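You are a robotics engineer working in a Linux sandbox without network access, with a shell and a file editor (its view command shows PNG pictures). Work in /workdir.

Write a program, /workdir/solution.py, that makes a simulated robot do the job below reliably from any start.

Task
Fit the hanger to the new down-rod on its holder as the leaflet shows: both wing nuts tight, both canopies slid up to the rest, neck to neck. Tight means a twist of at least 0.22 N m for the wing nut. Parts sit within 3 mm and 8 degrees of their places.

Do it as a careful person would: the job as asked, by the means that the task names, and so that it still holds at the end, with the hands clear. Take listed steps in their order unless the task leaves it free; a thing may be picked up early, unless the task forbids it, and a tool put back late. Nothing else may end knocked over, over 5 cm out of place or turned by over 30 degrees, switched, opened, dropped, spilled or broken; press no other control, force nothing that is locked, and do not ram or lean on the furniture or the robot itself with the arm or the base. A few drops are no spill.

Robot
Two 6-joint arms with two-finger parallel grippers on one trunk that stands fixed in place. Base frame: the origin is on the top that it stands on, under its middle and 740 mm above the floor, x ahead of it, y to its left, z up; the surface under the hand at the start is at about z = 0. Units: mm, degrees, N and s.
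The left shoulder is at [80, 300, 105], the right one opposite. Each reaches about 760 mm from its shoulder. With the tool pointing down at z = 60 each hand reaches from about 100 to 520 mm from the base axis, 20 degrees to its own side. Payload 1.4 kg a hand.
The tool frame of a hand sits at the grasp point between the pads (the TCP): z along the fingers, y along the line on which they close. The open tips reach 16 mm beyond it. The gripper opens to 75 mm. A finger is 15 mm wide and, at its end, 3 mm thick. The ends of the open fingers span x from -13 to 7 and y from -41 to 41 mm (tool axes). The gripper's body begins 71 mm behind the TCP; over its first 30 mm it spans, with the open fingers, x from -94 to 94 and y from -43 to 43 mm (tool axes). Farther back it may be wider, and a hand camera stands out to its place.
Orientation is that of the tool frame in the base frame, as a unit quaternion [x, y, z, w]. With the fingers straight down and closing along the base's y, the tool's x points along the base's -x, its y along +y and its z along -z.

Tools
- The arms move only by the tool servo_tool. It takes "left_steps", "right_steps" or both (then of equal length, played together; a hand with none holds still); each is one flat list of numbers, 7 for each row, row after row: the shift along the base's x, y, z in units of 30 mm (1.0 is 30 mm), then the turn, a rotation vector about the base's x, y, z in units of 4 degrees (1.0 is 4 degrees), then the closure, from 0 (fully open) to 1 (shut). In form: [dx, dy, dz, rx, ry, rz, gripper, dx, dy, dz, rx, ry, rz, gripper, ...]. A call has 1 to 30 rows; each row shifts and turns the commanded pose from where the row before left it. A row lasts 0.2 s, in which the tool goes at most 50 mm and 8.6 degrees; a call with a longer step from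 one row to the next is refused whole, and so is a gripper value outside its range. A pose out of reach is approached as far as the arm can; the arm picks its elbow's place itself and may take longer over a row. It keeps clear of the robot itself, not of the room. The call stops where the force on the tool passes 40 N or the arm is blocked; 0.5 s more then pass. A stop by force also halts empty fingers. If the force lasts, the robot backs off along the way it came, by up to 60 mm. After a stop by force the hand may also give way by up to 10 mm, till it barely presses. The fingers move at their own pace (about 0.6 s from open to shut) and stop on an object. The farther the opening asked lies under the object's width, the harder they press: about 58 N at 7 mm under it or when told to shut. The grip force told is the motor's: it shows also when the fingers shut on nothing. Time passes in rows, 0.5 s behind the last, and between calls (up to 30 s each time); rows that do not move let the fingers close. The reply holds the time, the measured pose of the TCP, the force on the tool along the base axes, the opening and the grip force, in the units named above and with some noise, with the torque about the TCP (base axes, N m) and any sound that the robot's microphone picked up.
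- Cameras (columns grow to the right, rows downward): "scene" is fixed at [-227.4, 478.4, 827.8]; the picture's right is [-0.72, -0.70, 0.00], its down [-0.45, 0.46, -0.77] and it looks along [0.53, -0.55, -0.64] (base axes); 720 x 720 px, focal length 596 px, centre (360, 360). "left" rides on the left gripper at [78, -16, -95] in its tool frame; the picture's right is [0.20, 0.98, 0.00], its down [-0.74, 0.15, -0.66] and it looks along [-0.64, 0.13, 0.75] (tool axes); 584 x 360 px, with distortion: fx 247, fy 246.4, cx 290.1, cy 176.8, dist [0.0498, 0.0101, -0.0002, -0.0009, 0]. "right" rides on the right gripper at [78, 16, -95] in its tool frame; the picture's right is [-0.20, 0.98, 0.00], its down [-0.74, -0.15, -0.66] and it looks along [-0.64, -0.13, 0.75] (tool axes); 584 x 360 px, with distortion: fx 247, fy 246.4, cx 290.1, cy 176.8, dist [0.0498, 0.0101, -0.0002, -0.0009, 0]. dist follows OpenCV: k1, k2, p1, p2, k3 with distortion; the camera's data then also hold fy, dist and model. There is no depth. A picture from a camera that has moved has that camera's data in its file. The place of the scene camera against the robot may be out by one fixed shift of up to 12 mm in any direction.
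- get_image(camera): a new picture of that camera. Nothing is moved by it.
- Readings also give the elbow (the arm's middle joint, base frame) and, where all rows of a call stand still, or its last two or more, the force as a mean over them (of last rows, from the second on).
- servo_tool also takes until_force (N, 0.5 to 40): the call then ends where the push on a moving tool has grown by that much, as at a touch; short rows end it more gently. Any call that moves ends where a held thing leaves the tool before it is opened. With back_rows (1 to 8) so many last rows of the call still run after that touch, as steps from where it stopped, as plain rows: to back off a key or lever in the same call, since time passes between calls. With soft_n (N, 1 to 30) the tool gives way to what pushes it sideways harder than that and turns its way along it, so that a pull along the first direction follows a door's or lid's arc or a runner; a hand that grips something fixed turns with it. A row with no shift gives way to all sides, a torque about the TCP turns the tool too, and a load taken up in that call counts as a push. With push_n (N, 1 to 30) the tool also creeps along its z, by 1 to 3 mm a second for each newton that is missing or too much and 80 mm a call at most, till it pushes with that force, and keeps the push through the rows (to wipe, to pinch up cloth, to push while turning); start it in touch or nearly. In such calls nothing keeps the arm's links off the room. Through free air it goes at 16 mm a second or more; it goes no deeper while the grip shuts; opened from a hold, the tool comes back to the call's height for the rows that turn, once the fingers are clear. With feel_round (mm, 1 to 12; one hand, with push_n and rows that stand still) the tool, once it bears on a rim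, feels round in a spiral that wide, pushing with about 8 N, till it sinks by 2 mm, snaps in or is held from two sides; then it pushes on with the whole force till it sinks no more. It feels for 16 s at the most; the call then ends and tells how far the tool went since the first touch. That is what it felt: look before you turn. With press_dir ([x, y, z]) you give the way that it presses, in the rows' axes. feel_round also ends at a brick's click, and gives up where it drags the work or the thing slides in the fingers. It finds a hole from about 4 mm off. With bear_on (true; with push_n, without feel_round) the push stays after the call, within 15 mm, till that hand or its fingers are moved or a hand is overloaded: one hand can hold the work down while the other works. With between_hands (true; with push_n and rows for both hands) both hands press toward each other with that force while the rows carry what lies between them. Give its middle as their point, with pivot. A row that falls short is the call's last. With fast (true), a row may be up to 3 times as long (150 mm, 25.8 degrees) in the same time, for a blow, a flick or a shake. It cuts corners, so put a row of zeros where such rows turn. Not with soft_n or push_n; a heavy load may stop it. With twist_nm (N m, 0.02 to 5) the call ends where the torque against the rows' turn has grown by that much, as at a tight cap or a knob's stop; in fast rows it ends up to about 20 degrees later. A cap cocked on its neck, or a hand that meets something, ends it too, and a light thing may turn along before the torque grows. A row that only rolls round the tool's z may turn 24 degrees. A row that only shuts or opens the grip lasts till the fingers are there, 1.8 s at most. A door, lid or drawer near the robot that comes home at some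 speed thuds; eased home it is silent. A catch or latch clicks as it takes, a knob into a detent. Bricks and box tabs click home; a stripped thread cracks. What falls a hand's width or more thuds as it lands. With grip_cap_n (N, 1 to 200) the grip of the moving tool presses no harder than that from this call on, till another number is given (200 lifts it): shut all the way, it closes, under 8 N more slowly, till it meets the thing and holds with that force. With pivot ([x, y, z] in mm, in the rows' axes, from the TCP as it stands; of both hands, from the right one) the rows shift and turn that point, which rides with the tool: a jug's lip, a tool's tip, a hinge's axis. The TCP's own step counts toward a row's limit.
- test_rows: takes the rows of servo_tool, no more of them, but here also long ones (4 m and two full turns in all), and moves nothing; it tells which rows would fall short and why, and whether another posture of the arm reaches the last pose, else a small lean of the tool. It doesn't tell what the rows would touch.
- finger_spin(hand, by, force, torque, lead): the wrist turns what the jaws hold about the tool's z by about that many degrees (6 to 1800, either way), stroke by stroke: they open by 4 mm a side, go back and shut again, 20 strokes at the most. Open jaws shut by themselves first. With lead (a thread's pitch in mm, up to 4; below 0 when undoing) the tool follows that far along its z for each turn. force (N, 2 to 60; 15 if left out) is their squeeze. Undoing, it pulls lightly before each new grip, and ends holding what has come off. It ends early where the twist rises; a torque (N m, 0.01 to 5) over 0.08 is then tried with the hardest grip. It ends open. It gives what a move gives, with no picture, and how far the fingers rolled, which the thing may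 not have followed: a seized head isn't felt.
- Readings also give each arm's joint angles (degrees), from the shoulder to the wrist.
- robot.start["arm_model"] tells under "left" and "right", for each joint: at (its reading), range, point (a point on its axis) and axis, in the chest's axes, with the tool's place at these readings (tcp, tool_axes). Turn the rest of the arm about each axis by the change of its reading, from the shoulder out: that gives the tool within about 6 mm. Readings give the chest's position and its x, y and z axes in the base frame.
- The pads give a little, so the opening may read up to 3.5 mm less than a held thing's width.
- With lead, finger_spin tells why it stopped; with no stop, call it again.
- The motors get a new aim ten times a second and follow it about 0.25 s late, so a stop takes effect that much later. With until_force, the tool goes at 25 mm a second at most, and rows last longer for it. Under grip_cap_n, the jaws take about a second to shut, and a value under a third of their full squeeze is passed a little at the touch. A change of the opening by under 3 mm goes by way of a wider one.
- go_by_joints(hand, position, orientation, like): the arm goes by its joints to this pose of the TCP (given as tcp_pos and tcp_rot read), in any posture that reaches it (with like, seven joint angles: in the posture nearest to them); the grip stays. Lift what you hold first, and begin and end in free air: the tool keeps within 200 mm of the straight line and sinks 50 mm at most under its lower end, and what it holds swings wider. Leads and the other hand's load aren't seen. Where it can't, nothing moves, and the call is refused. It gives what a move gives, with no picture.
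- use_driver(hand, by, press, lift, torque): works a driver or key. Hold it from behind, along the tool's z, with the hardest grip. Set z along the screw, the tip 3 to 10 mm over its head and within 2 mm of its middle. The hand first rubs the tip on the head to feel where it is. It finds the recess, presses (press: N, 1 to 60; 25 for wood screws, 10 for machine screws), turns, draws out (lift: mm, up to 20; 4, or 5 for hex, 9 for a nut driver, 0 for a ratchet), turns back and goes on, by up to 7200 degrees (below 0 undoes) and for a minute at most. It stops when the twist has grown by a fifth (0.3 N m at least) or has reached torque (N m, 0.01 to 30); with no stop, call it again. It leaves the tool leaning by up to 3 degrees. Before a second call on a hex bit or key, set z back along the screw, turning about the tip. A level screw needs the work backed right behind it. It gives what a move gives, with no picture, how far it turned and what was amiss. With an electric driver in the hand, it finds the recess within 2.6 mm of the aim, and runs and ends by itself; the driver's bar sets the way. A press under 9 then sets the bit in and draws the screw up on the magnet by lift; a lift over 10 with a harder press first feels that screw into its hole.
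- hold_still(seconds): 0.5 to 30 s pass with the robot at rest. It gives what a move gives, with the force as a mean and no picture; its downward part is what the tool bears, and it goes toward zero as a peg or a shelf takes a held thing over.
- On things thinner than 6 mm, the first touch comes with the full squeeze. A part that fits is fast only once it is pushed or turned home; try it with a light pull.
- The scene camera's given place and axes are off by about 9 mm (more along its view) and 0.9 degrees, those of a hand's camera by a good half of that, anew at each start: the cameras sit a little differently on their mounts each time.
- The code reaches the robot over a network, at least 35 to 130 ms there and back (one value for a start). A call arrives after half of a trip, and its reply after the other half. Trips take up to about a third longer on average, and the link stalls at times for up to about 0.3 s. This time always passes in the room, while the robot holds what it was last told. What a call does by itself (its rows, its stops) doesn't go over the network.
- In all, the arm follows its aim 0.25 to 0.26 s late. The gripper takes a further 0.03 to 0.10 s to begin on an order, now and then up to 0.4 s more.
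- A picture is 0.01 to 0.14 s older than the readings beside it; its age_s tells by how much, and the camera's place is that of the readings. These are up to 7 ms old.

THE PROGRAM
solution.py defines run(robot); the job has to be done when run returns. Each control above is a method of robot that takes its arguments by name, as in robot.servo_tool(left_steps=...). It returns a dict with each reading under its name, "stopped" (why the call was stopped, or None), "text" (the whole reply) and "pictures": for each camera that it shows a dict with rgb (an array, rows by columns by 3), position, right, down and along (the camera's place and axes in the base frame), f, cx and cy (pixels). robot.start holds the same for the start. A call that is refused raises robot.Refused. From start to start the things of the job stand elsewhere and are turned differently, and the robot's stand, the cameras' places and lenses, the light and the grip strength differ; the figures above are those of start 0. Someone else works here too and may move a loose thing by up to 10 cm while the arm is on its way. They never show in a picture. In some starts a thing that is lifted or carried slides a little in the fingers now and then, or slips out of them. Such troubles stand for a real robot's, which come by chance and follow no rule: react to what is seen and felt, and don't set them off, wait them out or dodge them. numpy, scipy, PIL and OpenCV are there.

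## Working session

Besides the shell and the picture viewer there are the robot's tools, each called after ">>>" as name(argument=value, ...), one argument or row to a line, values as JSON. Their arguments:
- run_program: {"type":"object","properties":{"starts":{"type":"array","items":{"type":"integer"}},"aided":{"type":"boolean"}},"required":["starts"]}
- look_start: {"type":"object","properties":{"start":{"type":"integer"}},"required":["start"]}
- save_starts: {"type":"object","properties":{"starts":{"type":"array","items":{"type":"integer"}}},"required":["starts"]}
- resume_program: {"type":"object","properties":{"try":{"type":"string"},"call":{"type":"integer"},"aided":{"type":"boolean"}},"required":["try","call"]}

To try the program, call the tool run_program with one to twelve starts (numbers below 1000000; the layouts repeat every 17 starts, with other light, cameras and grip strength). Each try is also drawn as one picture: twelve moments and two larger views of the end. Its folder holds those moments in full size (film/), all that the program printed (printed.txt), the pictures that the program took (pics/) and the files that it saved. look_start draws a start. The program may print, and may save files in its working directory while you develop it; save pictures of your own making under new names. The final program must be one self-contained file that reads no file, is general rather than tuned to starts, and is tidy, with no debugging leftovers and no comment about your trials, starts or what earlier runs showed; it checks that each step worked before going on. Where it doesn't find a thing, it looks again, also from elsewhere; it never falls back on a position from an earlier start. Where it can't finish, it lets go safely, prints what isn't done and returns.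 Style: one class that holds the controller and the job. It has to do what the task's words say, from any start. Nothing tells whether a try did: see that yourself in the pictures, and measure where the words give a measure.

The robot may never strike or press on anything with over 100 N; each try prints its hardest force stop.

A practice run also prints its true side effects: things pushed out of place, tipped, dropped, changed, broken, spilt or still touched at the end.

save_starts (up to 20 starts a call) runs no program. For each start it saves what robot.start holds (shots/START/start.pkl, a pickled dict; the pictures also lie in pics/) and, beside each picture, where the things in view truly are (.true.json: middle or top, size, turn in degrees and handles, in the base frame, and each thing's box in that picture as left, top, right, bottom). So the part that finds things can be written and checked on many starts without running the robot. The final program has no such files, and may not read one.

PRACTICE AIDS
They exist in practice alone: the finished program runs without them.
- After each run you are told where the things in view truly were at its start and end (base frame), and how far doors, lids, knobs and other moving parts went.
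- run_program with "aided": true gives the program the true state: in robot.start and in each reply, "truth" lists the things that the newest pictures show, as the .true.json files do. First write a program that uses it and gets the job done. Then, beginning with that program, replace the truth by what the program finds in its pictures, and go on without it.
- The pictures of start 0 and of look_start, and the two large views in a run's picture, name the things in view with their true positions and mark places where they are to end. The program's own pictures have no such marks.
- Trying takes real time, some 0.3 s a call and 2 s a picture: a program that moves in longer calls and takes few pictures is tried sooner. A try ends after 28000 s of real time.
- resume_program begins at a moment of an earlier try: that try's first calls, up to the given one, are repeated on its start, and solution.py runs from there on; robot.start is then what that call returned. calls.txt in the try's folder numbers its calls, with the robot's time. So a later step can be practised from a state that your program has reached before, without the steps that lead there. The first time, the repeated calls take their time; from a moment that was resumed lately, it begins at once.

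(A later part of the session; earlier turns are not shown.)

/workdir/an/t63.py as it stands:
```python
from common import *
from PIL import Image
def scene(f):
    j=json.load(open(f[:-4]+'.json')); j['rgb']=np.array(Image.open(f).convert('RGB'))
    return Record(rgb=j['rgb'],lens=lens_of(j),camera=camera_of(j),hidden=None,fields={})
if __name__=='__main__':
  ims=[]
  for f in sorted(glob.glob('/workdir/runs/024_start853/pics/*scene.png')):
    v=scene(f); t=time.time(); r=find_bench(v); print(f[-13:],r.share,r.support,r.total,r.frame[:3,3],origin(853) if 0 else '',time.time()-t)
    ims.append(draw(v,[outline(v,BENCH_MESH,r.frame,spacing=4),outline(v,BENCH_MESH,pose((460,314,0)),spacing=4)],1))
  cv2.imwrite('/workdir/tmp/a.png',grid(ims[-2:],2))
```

```bash
cd /workdir && sed -n 1,40p src/a_geometry.py && sed -n 150,245p src/c_w_finding.py && cat an/t67.py && grep -n "LINK_BALLS" -A22 src/b_models.py | head -90
```

```text
"""Fit the hanger to the new down-rod on its holder, as the leaflet shows.

The bench and the parts are known as meshes, whose edges are fitted to the pictures. Fits of the bench correct each
arm's readings; fits of a part give its pose where it lies and where it is held. The leaflet's steps are taken in their
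order, each checked by sight, and the wing nuts by the twist at the wrist.
"""
import os

os.environ.setdefault("OPENBLAS_NUM_THREADS", "1")

from contextlib import suppress
from itertools import islice
from types import SimpleNamespace as Record

import cv2
import numpy as np
from scipy.spatial import cKDTree
from scipy.spatial.transform import Rotation

cv2.setNumThreads(1)

# --------------------------------------------------------------------------
# Poses: 4 x 4 matrices, in millimetres and degrees
# --------------------------------------------------------------------------

X, Y, Z = np.eye(3)


def unit(v):
    v = np.asarray(v, float)
    return v / (np.linalg.norm(v, axis=-1, keepdims=True) + 1e-12)


def turn(axis, degrees=1.0):
    """Rotation matrix for the rotation vector axis * degrees."""
    return cv2.Rodrigues(np.radians(np.asarray(axis, float) * degrees))[0]


def turn_of(matrix):
    """Rotation vector in degrees."""
        picks = [k for number in range(len(kind.rests)) for k in order[rests[order] == number][:3 if number else 1]]
        yield Record(score=best[peak], frames=[shifted(frames[k], cells[local[k].argmax()]) for k in picks],
                     scores=local.max(1)[picks])
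        best *= stock.free & (apart > 12 + kind.radius / 3)


def cross_out(stock, thing):
    """Take the room of a known thing out of the search."""
    cells = stock.cells.reshape(-1, 3)
    near = np.flatnonzero(np.linalg.norm(cells - thing.frame[:3, 3], axis=1) < thing.kind.radius + 30)
    for height in range(2, 90, 6):
        gaps = distances(moved(thing.kind.solids, thing.frame), cells[near] * [1, 1, 0] + height * Z).min(0)
        stock.free.flat[near[gaps < 3]] = False


def views_on(views, kind, frame, around, count=3):
    """The views that show most of a part at this pose, the nearest first."""
    merits = []
    for view in views:
        local = apply(inverse(view.camera), frame[:3, 3])
        near = local[2] > 40 and np.linalg.norm(local) < 520 and in_frame(view.lens, to_pixels(view.lens, local), -20)
        line = outline(view, kind.mesh, frame, around) if near else None
        merits.append(0 if line is None else len(line.points) * local[2] / (local @ local))
    return [views[k] for k in np.argsort(merits)[::-1][:count] if merits[k] > 0.3 * max(merits)]


def identify(views, kind, proposal, around):
    """The best fit of the part's edges near the proposed poses, resting flat or leaning on something."""
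    views, fits = views_on(views, kind, proposal.frames[0], around, 3 + int(kind.radius / 45)), []
    shift, yaw = 2.2 + kind.corners.max(0) / 12, min(8, 300 / kind.radius)
    tries = [(frame, False, 0.85 if number else 1.0) for number, frame in enumerate(proposal.frames)
             if proposal.scores[number] > 0.6 * proposal.score]
    balls = apply(proposal.frames[0], kind.balls[:, :3]) + 0.5 * Z
    if (distances(WOODEN_SOLIDS, balls) < kind.balls[:, 3] + 4).any():
        tries += [(shifted(proposal.frames[0], lift * Z), True, 0.8) for lift in (0, 5)]
    for frame, leaning, trust in tries if views else ():
        if leaning:
            spread = seen_from(frame, spread_of(*shift[:2], 4, 18, min(14, 350 / kind.radius), yaw))
            frame, spread = locate(views, kind, frame, spread, around, 1).frame, spread / 3
        else:
            spread = np.c_[seen_from(frame, spread_of(*shift, 0, 0, 0))[:, :3] * [[1], [1], [0.15], [1], [1], [1]],
                           spread_of(0, 0, 0, 0.5, 0.5, yaw / trust ** 4)[:, 3:]]
        fits.append(locate(views, kind, frame, spread, around, 1))
        fits[-1].leaning, fits[-1].merit = leaning, trust * fits[-1].support * fits[-1].share
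        if fits[-1].share > 0.8:
            break
    return max(fits, key=lambda found: found.merit, default=None)


def any_way_up(views, kind, place, around):
    """The best fit of a part that has fallen or rolled, and may lie in any attitude near this place."""
    steps, tries = lattice(*[np.arange(-8, 8.1, 2)] * 2, (-2, 1, 4), *[[0]] * 3), []
    for rotation in Rotation.random(max(900 // len(kind.symmetries), 60), random_state=0).as_matrix():
        corners = kind.corners[::3] @ rotation.T + place * [1, 1, 0]
        frame = pose((*place[:2], (ground_under(corners) - corners[:, 2]).max()), rotation)
        lines = [outline(view, kind.mesh, frame, spacing=4) for view in views]
        count = sum(len(line.points) for line in lines if line)
        scores = trial_scores(views, lines, frame, steps, 1.5) / np.sqrt(count + 1)
        tries.append((scores.max(), shifted(frame, steps[scores.argmax(), :3])))
    fits = [locate(views, kind, frame, spread_of(2, 2, 2, 12, 12, 12), around, 1)
            for _, frame in sorted(tries, key=lambda entry: -entry[0])[:10]]
    best = max(fits, key=lambda found: found.support * found.share)
    best = locate(views, kind, best.frame, spread_of(1, 1, 1, 4, 4, 4), around, 1)
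    best.leaning = True
    return best


def find_holes(views, frame, around):
    """Fit the rod in close views of its ends: its sides first, then how far along and round them its dark holes lie."""
    sideways = seen_from(frame, spread_of(0.1, 2, 2, 0.1, 1, 1))
    frame = fit(views, ROD.mesh, frame, sideways, (6, 4, 2), around, drift=1).frame
    trials = np.array([frame @ pose(shift * X, turn(X, roll))
                       for shift in range(-36, 37) for roll in range(-90, 90, 5)])
    patch = np.r_[circle(2.2, 8), circle(6.2, 8)]
    patch, scores = np.c_[patch, np.sqrt(9.35 ** 2 - patch[:, 1] ** 2)], 0
    for view in views:
        red = np.log(cv2.GaussianBlur(view.rgb[..., 0].astype(np.float32), (0, 0), 1) + 10)
        for end, side in lattice((-1, 1), (-1, 1)):
            points = carried(trials, patch * [1, 1, side] + end * ROD_HOLE * X)
            pixels = project(view, points)
            facing = (unit(view.camera[:3, 3] - points[:, 0]) * side * trials[:, :3, 2]).sum(1)
            seen = (in_frame(view.lens, pixels) & (sample(view.hidden, pixels, cv2.INTER_NEAREST) == 0)).all(1)
            inside, rim = np.sort(sample(red, pixels).reshape(-1, 2, 8)).transpose(1, 0, 2)
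            scores = scores + seen * np.clip(3 * facing - 1, 0, 1) * np.clip(rim[:, 1] - inside[:, 4], -0.1, 0.7)
    frame = trials[scores.argmax()]
    found = fit(views, ROD.mesh, frame, seen_from(frame, spread_of(1, 1, 1, 4, 0.3, 0.3)), (2, 2), around, drift=1)
    found.leaning = True
    return found


def find_flats(views, frame, around, drift=0.0):
    """The bolt's frame, turned about its shank to where its head's six corners are."""
    spread, yaws = seen_from(frame, spread_of(0.7, 0.7, 0.3, 0.3, 0.3, 0.1)), np.arange(0, 60, 10)
    shares = [fit(views, BOLT.mesh, frame @ pose(rotation=turn(Z, yaw)), spread, (2, 2), around, spacing=1,
                  keep=lambda line: line.points[:, 2] < -16, drift=drift).share for yaw in yaws]
    return frame @ pose(rotation=turn(Z, heading(shares @ circle(1, len(yaws))) / 6))
from show import *
def hole_scores(view, frame, end, reach):
    """How well one of the rod's holes shows in a view, for shifts along the rod by half millimetres and rolls."""
    along = end * ROD_HOLE + np.arange(-reach - 14, reach + 14.1, 0.5)
    normals = np.c_[np.zeros(180), -np.sin(np.radians(ROLLS)), np.cos(np.radians(ROLLS))]
    points = apply(frame, along[:, None, None] * X + 9.35 * normals)
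    facing = (unit(view.camera[:3, 3] - points) * (normals @ frame[:3, :3].T)).sum(2)
    pixels = project(view, points)
    seen = (facing > 0.2) & in_frame(view.lens, pixels, 2) & (np.abs(along) < 148.5 + reach)[:, None]
    seen &= sample(view.hidden, pixels, cv2.INTER_NEAREST) == 0
    colours = np.ma.array(np.log(sample(view.rgb, pixels) + 10.0), mask=np.dstack([~seen] * 3))
    odd = np.linalg.norm((colours - np.ma.median(colours, 0)).filled(0), axis=2)
    marks = (np.minimum(odd / 0.8, 1) - 0.5) * 2 * seen * np.minimum(2 * facing, 1)
    disc = np.hypot(np.arange(-4.5, 4.6, 0.5)[:, None], 9.35 * np.sin(np.radians(np.arange(-28, 29, 2)))) < 4.25
    return ndimage.correlate(marks, disc / disc.sum(), mode="wrap")[28:-28]
from scipy import ndimage
ROLLS=np.arange(-90,270,2)
if __name__=='__main__':
  for run in sys.argv[1:]:
    run=glob.glob(f'/workdir/runs/*_start{run}')[-1].split('/')[-1]; k=0; out=[]
    for f in sorted(glob.glob(f'/workdir/runs/{run}/v0[1-4]*.pk')):
        v=unsave(f)
        if v.load and v.load.thing.kind is ROD:
            v=view_of(run,v.n); fr=v.tool@v.load.grip
            s=sum(hole_scores(v,fr,e,6) for e in (-1,1)); s=np.maximum(s[:,:90],s[:,90:]); i,j=np.unravel_index(s.argmax(),s.shape)
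            out.append(f'{ROLLS[j]:3d}/{i/2-6:4.1f}/{s.max():.2f}'); k+=1
            if k==6: break
    print(run[-3:],'  '.join(out))
65:LINK_BALLS = ((1, beads([0, 0, 170], [0, 0, 264], 48, 3)), (2, beads([-60, 0, 40], [-60, 0, 245], 42, 5)),
66-              (3, beads([-40, 0, 10], [0, 0, 74], 42, 3)))
67-
68-
69-def finger_mesh(width):
70-    fingers = []
71-    for side in (-1, 1):
72-        rings = []
73-        for z, front, back, inner, outer in FINGER:
74-            low, high = sorted((side * (width / 2 + inner), side * (width / 2 + outer)))
75-            rings.append(ring([[back, low], [front, low], [front, high], [back, high]], z))
76-        fingers.append(loft(rings + [rings[-1] * 0 + rings[-1].mean(0)], HAND))
77-    return joined(*fingers)
78-
79-
80-def gripper_mask(view, tool, width):
81-    """Where the gripper covers its own camera's picture."""
82-    mask = np.zeros(view.rgb.shape[:2], np.uint8)
83-    roots = [box(-60, 8, *sorted((side * width / 2, side * (width / 2 + 27))), -68, -47) for side in (-1, 1)]
84-    for quad in project(view, apply(tool, joined(finger_mesh(width), *roots).quads)):
85-        cv2.fillConvexPoly(mask, np.round(quad.clip(-2000, 2000) * 8).astype(np.int32), 1, shift=3)
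86-    mask[int(project(view, apply(tool, [[-5, -40, -60], [-5, 40, -60]]))[:, 1].min()) - 12:] = 1
87-    return cv2.dilate(mask, cv2.getStructuringElement(cv2.MORPH_ELLIPSE, (5, 5)))
```

```bash
cd /workdir && sed -n 40,241p src/a_geometry.py | grep -n "^def \|^[A-Z_]* =" | tr '\n' ' ' | cut -c1-3000; echo; sed -n 40,68p src/b_models.py; sed -n '/^def arm_solids/,/^$/p' src/*.py; sed -n '/^def clearance/,/^$/p' src/*.py; sed -n '/^ROD = /,/^$/p' src/b_models.py; sed -n '/^STEPS/,$p' src/b_models.py; sed -n '/^def locate/,/^$/p' src/*.py;  sed -n '/^def unspun/,/^$/p' src/*.py; sed -n '/^def about_pinch/,/^$/p' src/*.py
```

```text
5:def turn_onto(a, b): 14:def angle_between(a, b): 18:def wrap(angle, period=360.0): 22:def heading(v): 26:def pose(position=(0, 0, 0), rotation=None): 34:def inverse(frame): 38:def apply(frame, points): 42:def shifted(frame, shift): 46:def turned(frame, rotation, about=None): 51:def nudged(frame, step): 56:def difference(target, frame): 65:HANDS = ("left", "right") 66:ROOTS = {"left": pose((60, 300, 105)), "right": pose((60, -300, 105))} 67:JOINT_AXES = np.array([Z, Y, Y, Y, X, Z]) 68:JOINT_SPINS = np.cross(np.eye(3), JOINT_AXES[:, None]) 69:JOINT_STEPS = np.array([[0, 0, 0], [20, 0, 0], [0, 0, 264], [-60, 0, 245], [0, 0, 73.6], [0, 0, 0]], float) 70:WRIST_TO_TOOL = np.array([44.0, 0.0, 166.7]) 71:JOINT_LOW = np.array([-148.0, -88.0, 30.0, -88.0, -88.0, -118.0]) 72:JOINT_HIGH = np.array([148.0, 118.0, 175.0, 88.0, 88.0, 118.0]) 73:LINK_MASSES = ((1, 1.4, (0, 0, 130)), (2, 1.0, (-55, 0, 125)), (3, 0.45, (-20, 0, 60)), 77:def link_frames(root, joints): 89:def tool_at(root, joints): 93:def joints_for(root, tool): 116:def joint_margin(joints, reserve=0): 120:def gravity_torques(joints, masses=LINK_MASSES): 137:def loft(rings, material): 153:def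 joined(*meshes): 157:def placed(mesh, frame): 163:def ring(outline, z): 167:def circle(radius, count, start=0.0): 172:def lathe(profile, material, count=24, start=0.0): 177:def tube(outer, inner, low, high, material, count=24): 182:def prism(bottom, top, material): 192:def box(x0, x1, y0, y1, z0, z1, material=WOOD): 197:def surface_points(mesh, count): 

        enter, leave = np.minimum(first, second).max(2), np.maximum(first, second).min(2)
        hidden |= (enter < leave) & (enter < 1) & (leave > 0)
    return hidden


def beads(start, end, radius, count):
    return np.c_[np.linspace(start, end, count), np.full(count, radius)]


# --------------------------------------------------------------------------
# The gripper, in the tool's frame
# --------------------------------------------------------------------------

TIP = 16.0
OPEN = 75.0
# Sections of a finger: z, front x, back x, inner and outer face from the jaw's plane.
FINGER = np.array([[-56, 6.2, -86.0, 4.3, 24.0], [-44, 5.8, -63.0, 3.2, 20.9], [-32, 5.8, -47.9, 1.9, 15.9],
                   [-20, 5.7, -36.5, 1.1, 10.8], [-8, 5.4, -25.2, 0.0, 6.8], [4, 5.55, -15.9, 0.0, 4.7],
                   [12, 5.4, -9.1, 0.0, 3.4], [TIP, 5.1, -4.6, 0.0, 2.8]])
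# The finger as it touches things: the pad's back corner stands out.
PAD = np.minimum(FINGER, [np.inf, np.inf, -10, np.inf, np.inf])
BODY_BALLS = np.concatenate([
    beads([-84, -36, -78], [-4, -36, -78], 16, 4), beads([-84, 36, -78], [-4, 36, -78], 16, 4),
    beads([-84, 0, -78], [-4, 0, -78], 16, 4), beads([-44, 0, -105], [-44, 0, -175], 36, 3),
    [[-80, 0, -105, 22]], beads([0, 0, -135], [55, 0, -115], 15, 3)])
LINK_BALLS = ((1, beads([0, 0, 170], [0, 0, 264], 48, 3)), (2, beads([-60, 0, 40], [-60, 0, 245], 42, 5)),
              (3, beads([-40, 0, 10], [0, 0, 74], 42, 3)))


def arm_solids(frames):
    return np.concatenate([moved(UPPER_ARM, frames[1]), block(-100, 35, -50, 50, -40, 285, frames[2]),
                           block(-80, 45, -60, 60, -40, 110, frames[3]),
                           block(-100, 105, -65, 65, -200, TIP, frames[6])])

def clearance(root, joints, balls, solids, spare=0.0):
    """The least gap of the arm and the tool's balls to the solids and the table; all but the fingertips keep spare."""
    frames = link_frames(root, np.atleast_2d(joints))
    low = balls[:, 2] > -30
    arm = np.concatenate([carried(frames[:, link], link_balls) for link, link_balls in LINK_BALLS], 1)
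    groups = [(carried(frames[:, 6], balls[part]), balls[part, 3]) for part in (low, ~low)]
    groups.append((arm, np.concatenate([link_balls[:, 3] for _, link_balls in LINK_BALLS])))
    gaps = [np.minimum(gaps_to(solids, points, radii), (points[..., 2] - radii).min(1))
            for points, radii in groups]
    upper_arm = np.linalg.inv(frames[:, 1]) @ frames[:, 6]
    own = gaps_to(UPPER_ARM, carried(upper_arm, balls[~low]), balls[~low, 3])
    return np.minimum(gaps[0], np.min([*gaps[1:], own], 0) - spare)

ROD = kind_of("rod", 0.08, rod_mesh(), [drum(9.5, -150, 150, ALONG_X)], beads(-145 * X, 145 * X, 10.5, 22),
              [[x, 0, 0, 0, *direction, 19, 6] for x in (-75, -55, -35, 35, 55, 75) for direction in circle(1, 24)],
              2, True, [(0, 0)], spare=[[0, 0, 0, 0, *direction, 19, 6] for direction in circle(1, 24)], fuss=3.2)
REEL = kind_of("reel", 0.015, reel_mesh(), [drum(20, -9, 9)], np.c_[ring(circle(12, 8), 0), np.full(8, 11)],
               pinches_round((0,), 40, (8,)), 24, True, [(0, 0), (90, 0)], contrast=0.55,
               spare=pinches_round((-5, 5), 40, (3,))
               + [[*place, 0, 0, 0, side, 17.2, 3] for place in circle(13, 8) for side in (-1, 1)])
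WASHER = kind_of("washer", 0.005, tube(11.95, 4.45, -0.8, 0.8, STEEL), [drum(12, -1, 1)],
                 np.c_[ring(circle(10, 8), 0), np.full(8, 2.5)], pinches_round((0,), 24, (0.9,)), 24, True, [(0, 0)],
                 force=12, tilt=22)
NUT = kind_of("wing nut", 0.01, nut_mesh(), [drum(7.5, -9, -0.5), block(-19.5, 19.5, -2, 2, -4, 9)],
              [[0, 0, -3, 8], [-13, 0, 3, 7], [13, 0, 3, 7]],
              [[0, 0, -4.5, 0, side, 0, 15, 3] for side in (-1, 1)]
              + [[0, 0, -4.5, side, 0, 0, 38.6, 3] for side in (-1, 1)], 2, False, [(0, 0), (123, 0), (90, 0)],
              spare=[[x, 0, 3.5, 0, side, 0, 3.6, 3] for x in (-14, 14) for side in (-1, 1)]
              + [[0, 0, 4, side, 0, 0, 38.6, 3] for side in (-1, 1)])
CANOPY = kind_of("canopy", 0.05, canopy_mesh(),
                 [drum(13.7, -26, -8), drum(24, -8, -3.5), drum(32, -3.5, 3), drum(40, 3, 26)],
                 np.r_[np.c_[ring(circle(25, 10), 12), np.full(10, 17)], [[0, 0, -14, 17]]],
                 [], 24, False, [(0, 0), (56.7, 0), (180, 0)], holds=canopy_holds(), slack=12,
                 spare=pinches_round((-22, -17), 27, (3,))
                 + [[*39.2 * out, 23.5, *side * out, 0, 3, 3] for out in circle(1, 36) for side in (-1, 1)])
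KINDS = (CANOPY, ROD, STRAP, REEL, WASHER, BOLT, NUT, BUSH)

STEPS = [Record(name=name, kind=kind, targets=targets) for name, kind, targets in (
    ("the outer bolt", BOLT, [in_pocket(0)]),
    ("the inner bolt", BOLT, [in_pocket(1)]),
    ("the lower strap", STRAP, [over_bolts((0, 1), HOLDER_TOP, 3)]),
    ("the bush", BUSH, [over_bolts((0,), 43, 18.6)]),
    ("the rod", ROD, [over_bolts((1,), 43, 19, -ROD_HOLE)]),
    ("the reel", REEL, [over_bolts((0,), 43, 18)]),
    ("the upper strap", STRAP, [over_bolts((0, 1), 62, 3)]),
    ("the outer washer", WASHER, [over_bolts((0,), 65.3, 2)]),
    ("the inner washer", WASHER, [over_bolts((1,), 65.3, 2)]),
    ("the inner wing nut", NUT, [on_thread(1, sweep) for sweep in (150, 120, 105)]),
    ("the outer wing nut", NUT, [on_thread(0, sweep) for sweep in (150, 120, 105)]),
    ("the first canopy", CANOPY, [on_rod(True), on_rod(True, home=False)]),
    ("the second canopy", CANOPY, [on_rod(False), on_rod(False, home=False)]))]
def locate(views, kind, frame, spread, around, drift=0.0):
    """Fit a part in the views; where its pose is too loosely known for that, search first."""
    loose = np.linalg.norm(spread[:3], 2) + np.radians(np.linalg.norm(spread[3:], 2)) * min(kind.radius, 50) / 2
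    loose *= views[0].lens.focal[0] / np.linalg.norm(frame[:3, 3] - views[0].camera[:3, 3])
    errors = None
    if loose > 2.5:
        lines = [outline(view, kind.mesh, frame, around, spacing=2 + kind.radius / 20) for view in views]
        blurs = (4, 2, 1, 1) if loose > 12 else (2, 1, 1)
        errors = search(views, lines, frame, spread, blurs, int(np.clip(60 * loose, 300, 1200)))
    return fit(views, kind.mesh, frame, spread, (3, 2, 2), around, errors, 2 + kind.radius / 60, drift=drift)

def unspun(kind, frame, like):
    """The frame of a round part, turned about its bore to be as near as can be to the other frame."""
    if kind.turns <= 6:
        return frame
    return pose(frame[:3, 3], turn_onto(like[:3, 2], frame[:3, 2]) @ like[:3, :3])

def about_pinch(grip, spread):
    """A spread of shifts and of turns about the fingertips, for a part at this pose in the tool's frame."""
    return np.r_[spread[:3] + np.cross(np.radians(spread[3:].T), grip[:3, 3] - 11 * Z).T, spread[3:]]
```

```bash
cd /workdir && cat probe.py drive.py; cat an/t62.py; cat an/t70.py
```

```text
import sys; sys.path.insert(0,'/workdir')
from lib import *
import resource,pickle,json,glob,os,re,time
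np.set_printoptions(linewidth=200,suppress=True,precision=2)
LS=[-150,150,-250,150,150,50,0,-450,50,150,-400,-100,-100,150,50,-250,50]
def start_no(): return int(re.search(r'start(\d+)',os.getcwd()).group(1))
def origin(k): return np.array([460-50*(k%17==10),LS[k%17]+164,0.])
def truth_of(k):
    T={}
    for f in glob.glob(f'/workdir/shots/{k%17}/pics/*.true.json'):
        for t in json.load(open(f))['things']: T[(t['name'],tuple(t['centre']))]=t
    return [t for t in T.values() if 'size' in t and 'plug' not in t['name'] and 'leaflet' not in t['name']]
KIND={'hanger bolt':BOLT,'hanger strap':STRAP,'brass bush':BUSH,'new down-rod':ROD,'rubber reel':REEL,'wide washer':WASHER,'wing nut':NUT,'new canopy':CANOPY}
KINDS_BY={k.name:k for k in KIND.values()}
def true_things(k):
    out=[]
    for t in truth_of(k):
        kind=KIND[t['name']]; plain=t['tilt'] in ((90,) if kind is CANOPY else (0,1))
        out.append(Record(kind=kind,frame=pose(np.array(t['centre'])-origin(k)+[0,0,{ROD:.5}.get(0,0)] if 0 else np.array(t['centre'])-origin(k),turn(Z,t['yaw']+30*(kind is BOLT))),spread=spread_of(2,2,.7,.5,.5,2),plain=plain,done=False,staged=False))
    for t in out:
        if t.kind is CANOPY and not t.plain: t.frame=pose(t.frame[:3,3],t.frame[:3,:3]@turn(Y,56.7*SIGN.get(k%17,1)))
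    return out
SIGN={}
class Counter:
    def __init__(s,robot,n=0): s.r=robot; s.n=n; s.start=robot.start; s.Refused=getattr(robot,'Refused',Exception); s.texts=open('texts.txt','a'); s.truth={}; s.now=[]
    def __getattr__(s,name):
        def f(**k):
            s.n+=1; r=getattr(s.r,name)(**k)
            for t in r.get('truth') or []: s.truth[(t['name'],tuple(t.get('centre',())))]=t
            if r.get('truth'): s.now=r['truth']
            if r.get('truth'): json.dump(list(s.truth.values()),open('truth.json','w'))
            if name!='get_image': s.texts.write(f'#{s.n} {name} { {a:(b if "steps" not in a else len(b)//7) for a,b in k.items()} }\n{r.get("text")}\n'); s.texts.flush()
            return r
        return f
class Pk(pickle.Pickler):
    def persistent_id(s,o): return o.name if isinstance(o,Record) and hasattr(o,'pinches') else 'Y' if o is Y else None
class Unpk(pickle.Unpickler):
    def persistent_load(s,n): return Y if n=='Y' else KINDS_BY[n]
def save(o,f):
    with open(f,'wb') as h: Pk(h).dump(o)
def unsave(f):
    with open(f,'rb') as h: return Unpk(h).load()
class Dev(HangerFitter):
    def __init__(s,robot):
        s.logf=open('log.txt','a'); s.t0=time.process_time()
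        if robot.start.get('time_s',0)>0.5:
            src,n=open('/workdir/resume.txt').read().split(); s.__dict__.update(unsave(f'/workdir/runs/{src}/ck{int(n):04d}.pk')); s.robot=Counter(robot,int(n)); s.resumed=True; s.upgrade()
        else: s.resumed=False; super().__init__(Counter(robot))
    def upgrade(s):
        for t in s.things: t.staged=getattr(t,'staged',False)
        for a in s.arms.values(): a.stops=getattr(a,'stops',0)
        if 'fitted' not in s.__dict__:
            done=[t for t in s.things if t.done]; s.fitted=[None]*13
            for k,st in enumerate(STEPS):
                c=[t for t in done if t.kind is st.kind]
                if c: s.fitted[k]=min(c,key=lambda t:np.linalg.norm(t.frame[:3,3]-st.targets[0].frames[0][:3,3])); done=[t for t in done if t is not s.fitted[k]]
            for t in s.things: t.moves=t.replans=0; t.hanging=False; t.plan=getattr(t,'plan',None)
            s.misses,s.upset,s.setbacks,s.last_seen=[],False,0,None; s.__dict__.pop('bolts'); s.__dict__.pop('rod')
            for a in s.arms.values(): a.expected=a.reading; a.trimming=.5; a.lens=lens_of(s.robot.get_image(camera=a.name)['pictures'][a.name])
    def note(s,reply):
        super().note(reply)
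        if reply.get('time_s',0)>2500: raise RuntimeError('time cap')
    def get_ready(s):
        if not s.resumed: super().get_ready(); s.say('stand',s.errors[:3]+np.r_[origin(start_no())[:2],0])
    def trim(s,arm):
        root=ROOTS[arm.name]; unit_sag=gravity_torques(arm.joints,[(6,1.0,arm.load.grip[:3,3] if arm.load else np.zeros(3))])
        with open('sag.txt','a') as f: print(json.dumps([s.robot.n,arm.name,arm.load.thing.kind.name if arm.load else '',difference(arm.reading,arm.expected).round(2).tolist(),(arm.joints-joints_for(root,arm.expected)).round(3).tolist(),unit_sag.round(3).tolist(),arm.way.tolist()]),file=f)
        super().trim(arm)
    def say(s,*a):
        a=[round(float(x),2) if isinstance(x,(float,np.floating)) else x for x in a]
        print(f'#{s.robot.n} t{s.reply.get("time_s",0):.0f} c{time.process_time()-s.t0:.0f}',*a,file=s.logf,flush=True)
    def checkpoint(s,tag=''):
        d={k:v for k,v in s.__dict__.items() if k not in('robot','logf','t0','resumed','last','fits','views')}; d['reply']={k:v for k,v in s.reply.items() if k!='pictures'}
        save(d,'ck%04d.pk'%s.robot.n); s.say('CHECKPOINT',tag,'rss',resource.getrusage(resource.RUSAGE_SELF).ru_maxrss//1024)
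    def look(s,arm):
        v=super().look(arm); v.n=s.robot.n; v.hand=arm.name; s.keep(v); s.say('look',arm.name[0],int(v.anchored),v.found.share,int(v.found.total),v.found.loose); return v
    def keep(s,v):
        arm=s.arms[v.hand]
        save(Record(jpg=cv2.imencode('.png',v.rgb)[1],lens=v.lens,camera=v.camera,tool=v.tool,width=v.width,hand=v.hand,n=v.n,anchored=v.anchored,things=s.things,load=arm.load,links={h:link_frames(s.root(a),s.posture(a)) for h,a in s.arms.items()},stand=s.stand()),'v%04d.pk'%v.n)
    def refine(s,arm,thing,view,*a,**k):
        f=thing.frame; ok=super().refine(arm,thing,view,*a,**k); s.say('  refine',thing.kind.name,ok,s.last.share,int(s.last.total),difference(s.last.frame,f),thing.frame[:3,3],*s.true_of(thing)); s.keep(view); return ok
    def refine_grip(s,arm,view,*a,**k):
        f=arm.load.grip; ok=super().refine_grip(arm,view,*a,**k); s.say('  grip',ok,[(round(x.share,2),int(x.total)) for x in s.fits].__repr__().replace('np.float64',''),difference(arm.load.grip,f),'sd',np.linalg.norm(arm.load.spread,axis=1),*s.true_of(arm.load.thing)); s.keep(view); return ok
    def true_of(s,thing):
        c=[np.array(t['centre'])-origin(start_no()) for t in s.robot.now if KIND.get(t['name']) is thing.kind and 'centre' in t]
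        if not c: return []
        c=min(c,key=lambda c:np.linalg.norm(c-thing.frame[:3,3])); return ['T(%d %d %d)'%tuple(c),'E(%.1f %.1f %.1f)'%tuple(thing.frame[:3,3]-c)]
    def inspect(s):
        super().inspect()
        if getattr(s,'test_push',0) and all(s.fitted):
            s.test_push=0; s.say('TESTPUSH'); s.push_canopy(s.fitted[-1],STEPS[-1].targets[0]); super().inspect()
import sys; sys.path.insert(0,'/workdir')
from probe import *
import traceback
def run(robot):
    s=Dev(robot); k=start_no(); s.troubles=0; s.patience=10; s.test_push=k%2
    try: s.do_job(); s.say('END')
    except Exception: s.say(traceback.format_exc()); print(traceback.format_exc()[-300:])
    print('fitted',sum(map(bool,s.fitted)),'troubles',s.troubles)
from plantest import *
for k in map(int,sys.argv[1:]):
    s=fitter(k); t0=time.time()
    for n,st in enumerate(STEPS[:4]):
        c=[t for t in s.things if t.kind is st.kind and not s.is_fitted(t)]; s.fitted[n]=c[0]; c[0].frame=st.targets[0].frames[0]
    rod=[t for t in s.things if t.kind is ROD]; targets=STEPS[4].targets
    (thing,grasps,solids),=s.options(rod)
    d=s.best_plan(thing,grasps,targets,solids)
    def info(p):
        T=p.goal@p.hold; return f'{p.arm.name[0]} c{p.cost:.1f} hole{apply(inverse(T),np.array([[0,-64,62.]]))[0].round()} tilt{angle_between(T[:3,2],-Z):.0f} J{joints_for(s.root(p.arm),T).round()}'
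    line=f'{k} rod at {thing.frame[:3,3].round()} yaw{heading(thing.frame[:3,0]):.0f} direct '+(info(d) if d else 'none')
    if not d or d.cost>2.5:
        st=s.staging_plan(thing,grasps,targets,solids,d.cost-1 if d else np.inf)
        if st:
            thing.frame=nearest_rest(ROD,st.goal); (thing,grasps,solids),=s.options(rod); d2=s.best_plan(thing,grasps,targets,solids)
            line+=f'\n     staged {st.arm.name[0]} c{st.cost:.1f} at {st.goal[:3,3].round()} yaw{heading(st.goal[:3,0]):.0f} then '+info(d2)
        else: line+='\n     no staging'
    print(line,round(time.time()-t0),flush=True)
from t63 import *
ims=[]
for f,q in [(a,None) for a in sys.argv[1:]]:
    run,pic=f.split(':'); f=glob.glob(f'/workdir/runs/*_start{run}/pics/{pic}_scene.png')[0]; v=scene(f)
    for h in HANDS:
        if pic=='000': T=pose([399,296 if h=='left' else -296,130],Rotation.from_quat([0,1,0,0]).as_matrix()); q=joints_for(ROOTS[h],T); w=75
        else: q=PARKED*[1 if h=='left' else -1,1,1,1,1,1]; w=0
        F=link_frames(ROOTS[h],q); G=gripper_balls(h,w)
        B=np.concatenate([np.c_[apply(F[l],b[:,:3]),b[:,3]] for l,b in LINK_BALLS]+[np.c_[apply(F[6],G[:,:3]),G[:,3]]])
        c=apply(F[4],[0,0,-20.]); px=project(v,c); d=(c-v.camera[:3,3])@v.camera[:3,2]
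        if d>1000 or not in_frame(v.lens,px,30): continue
        s=int(230*v.lens.focal[0]/d); S=420; k=S/(2*s)
        im=draw(v,[],k,(px[0]-s,px[1]-s,px[0]+s,px[1]+s),gamma=.6); m=np.zeros(im.shape[:2],np.uint8)
        for b in B:
            p=(project(v,b[:3])-px+s)*k; cv2.circle(m,tuple(int(x) for x in p),int(b[3]*v.lens.focal[0]/((b[:3]-v.camera[:3,3])@v.camera[:3,2])*k)+1,1,-1)
        cv2.drawContours(im,cv2.findContours(m,cv2.RETR_LIST,cv2.CHAIN_APPROX_NONE)[0],-1,(0,255,255),1); ims.append(im)
cv2.imwrite('/workdir/tmp/a.png',grid(ims[:9],3))
```

```bash
cd /workdir && grep -n "fuss\|^BOLT_TOP\|^ROD_HOLE\|^NUT_HEIGHT\|BOLT_TOP *[,=]" src/b_models.py | cut -c1-200; sed -n 1,14p src/c_w_finding.py; sed -n '/^def cheapest/,/^$/p' src/*.py; sed -n '/^def sample/,/^$/p' src/*.py; sed -n '/^def grasps_of/,/^$/p' src/*.py; cat an/plantest.py | head -50
```

```text
257:            contrast=1.0, tilt=35.0, fuss=7.0):
261:    a plan costs more than fuss the part is first laid down in a better place.
270:                  holds=list(holds), slack=slack, force=force, contrast=contrast, tilt=tilt, fuss=fuss,
294:ROD_HOLE = 135.2
308:              2, True, [(0, 0)], spare=[[0, 0, 0, 0, *direction, 19, 6] for direction in circle(1, 24)], fuss=3.2)
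336:BOLT_TOP = 76.5
339:NUT_HEIGHT = 76.0
# --------------------------------------------------------------------------
# Finding loose parts by their colours
# --------------------------------------------------------------------------

MAT_MESH = box(-470, 262, -755, 375, -1, 0, MAT)


def solid_mesh(solids):
    """Boxes round the solids."""
    return joined(*[placed(box(*np.repeat(solid[12:15], 2) * ([-1, 1] * 3), OTHER),
                           pose(solid[:3], solid[3:12].reshape(3, 3).T)) for solid in solids])


def flat_view(view):
def cheapest(plans):
    return min(filter(None, plans), key=lambda plan: plan.cost, default=None)

def sample(image, pixels, method=cv2.INTER_LINEAR):
    """The image's values at pixels (rows, columns, 2)."""
    pixels = pixels.astype(np.float32)
    return cv2.remap(image, pixels[..., 0], pixels[..., 1], method, borderMode=cv2.BORDER_REPLICATE)

def grasps_of(kind, frame):
    """Tool poses that pinch the part where it lies, and the width of each."""
    if kind.holds:
        tools, widths = frame @ np.array([hold for hold, _ in kind.holds]), np.array([width for _, width in kind.holds])
        return tools[tools[:, 2, 2] < -0.2], widths[tools[:, 2, 2] < -0.2]
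    pinches = kind.pinches[np.abs(kind.pinches[:, 3:6] @ frame[2, :3]) < 0.72]
    points, closing = apply(frame, pinches[:, :3]), pinches[:, 3:6] @ frame[:3, :3].T
    down = unit(closing * closing[:, 2:] - Z)
    tools = np.tile(np.eye(4), (len(TILTS), len(pinches), 1, 1))
    for tool, tilt in zip(tools, TILTS):
        tool[:, :3, :3] = np.stack([np.cross(closing, down), closing, down], -1) @ turn(Y, -tilt)
        pads = {depth: pad_point(tilt, depth) for depth in set(pinches[:, 7])}
        tool[:, :3, 3] = points - np.einsum("nij,nj->ni", tool[:, :3, :3], [pads[depth] for depth in pinches[:, 7]])
    return tools.reshape(-1, 4, 4), np.tile(pinches[:, 6], len(TILTS))

from common import *
import os; os.chdir('/workdir/tmp')
import probe,fake
from probe import *
def found_things(k):
    from sv import truth_run,RUNS
    T=truth_run(RUNS[k]); out=[]
    for t in unsave(f'/workdir/tmp/found{k}.pk'):
        q=min((q for q in T if q.kind is t.kind),key=lambda q:np.linalg.norm(q.at-t.frame[:3,3]))
        f=t.frame.copy()
        if np.linalg.norm(q.at-f[:3,3])>3: f[:3,3]=q.at
        out.append(thing_of(t.kind,f,spread_of(2,2,.7,.5,.5,2)))
    return out
def fitter(k):
    s=HangerFitter(fake.Fake(k)); s.errors[:2]=-origin(k)[:2]; s.things=found_things(k); s.searching=False
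    s.say=lambda *a:None
    for a in s.arms.values(): a.joints=a.parked
    return s
if __name__=='__main__':
  for k in map(int,sys.argv[1:]):
    s=fitter(k); out=[]; t0=time.time()
    for n,st in enumerate(STEPS):
        kind,targets=st.kind,st.targets
        c=[t for t in s.things if t.kind is kind and not s.is_fitted(t)]
        if not c: out.append(kind.name+' ?'); continue
        for m in range(6):
            t1=time.time(); w=next((t for t in s.things if not s.is_fitted(t) and s.is_in_the_way(t,kind)),None)
            p=s.choose([w],next(x.targets for x in STEPS if x.kind is w.kind),False) if w else s.choose(c,targets)
            dt=f'({time.time()-t1:.0f}s)'*(time.time()-t1>8)
            if p is None: out.append((w.kind if w else kind).name.upper()+' NONE'+dt); s.fitted[n]=c[0]; c[0].frame=targets[0].frames[0]; break
            if p.target is None:
                T=p.thing.frame@p.hold; out.append(f'SHOVE {p.arm.name[0]}{p.cost:.1f} way{p.way} z{T[:3,2]} at{T[:3,3]}'+dt); p.thing.frame=nearest_rest(p.thing.kind,shifted(p.thing.frame,SHOVE*p.way)); continue
            stg=not p.target.entry
            tag=('WAY ' if w else '')+f'{p.thing.kind.name[-4:]} {p.arm.name[0]}{p.cost:.1f}'+('>' if stg else '')+('' if stg or p.target is targets[0] else '*')+dt
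            if p.awkward:
                T=p.thing.frame@p.hold; tag+=f'[AWK w{p.width}/{p.opening} tilt{angle_between(T[:3,2],-Z):.0f} lean{np.degrees(np.arcsin(T[2,1])):.0f} lead{p.lead[0]:.1f} left{angle_between(p.goal[:3,2],Z):.0f}]'
            if stg or p.cost>4 or dt: out.append(tag)
            if stg: p.thing.staged=not p.awkward; p.thing.frame=nearest_rest(p.thing.kind,p.goal)
            else: s.fitted[n]=p.thing; p.thing.frame=p.goal if kind is not CANOPY else targets[0].frames[0]; break
    print(k,'|'.join(out),round(time.time()-t0,1),flush=True)
```

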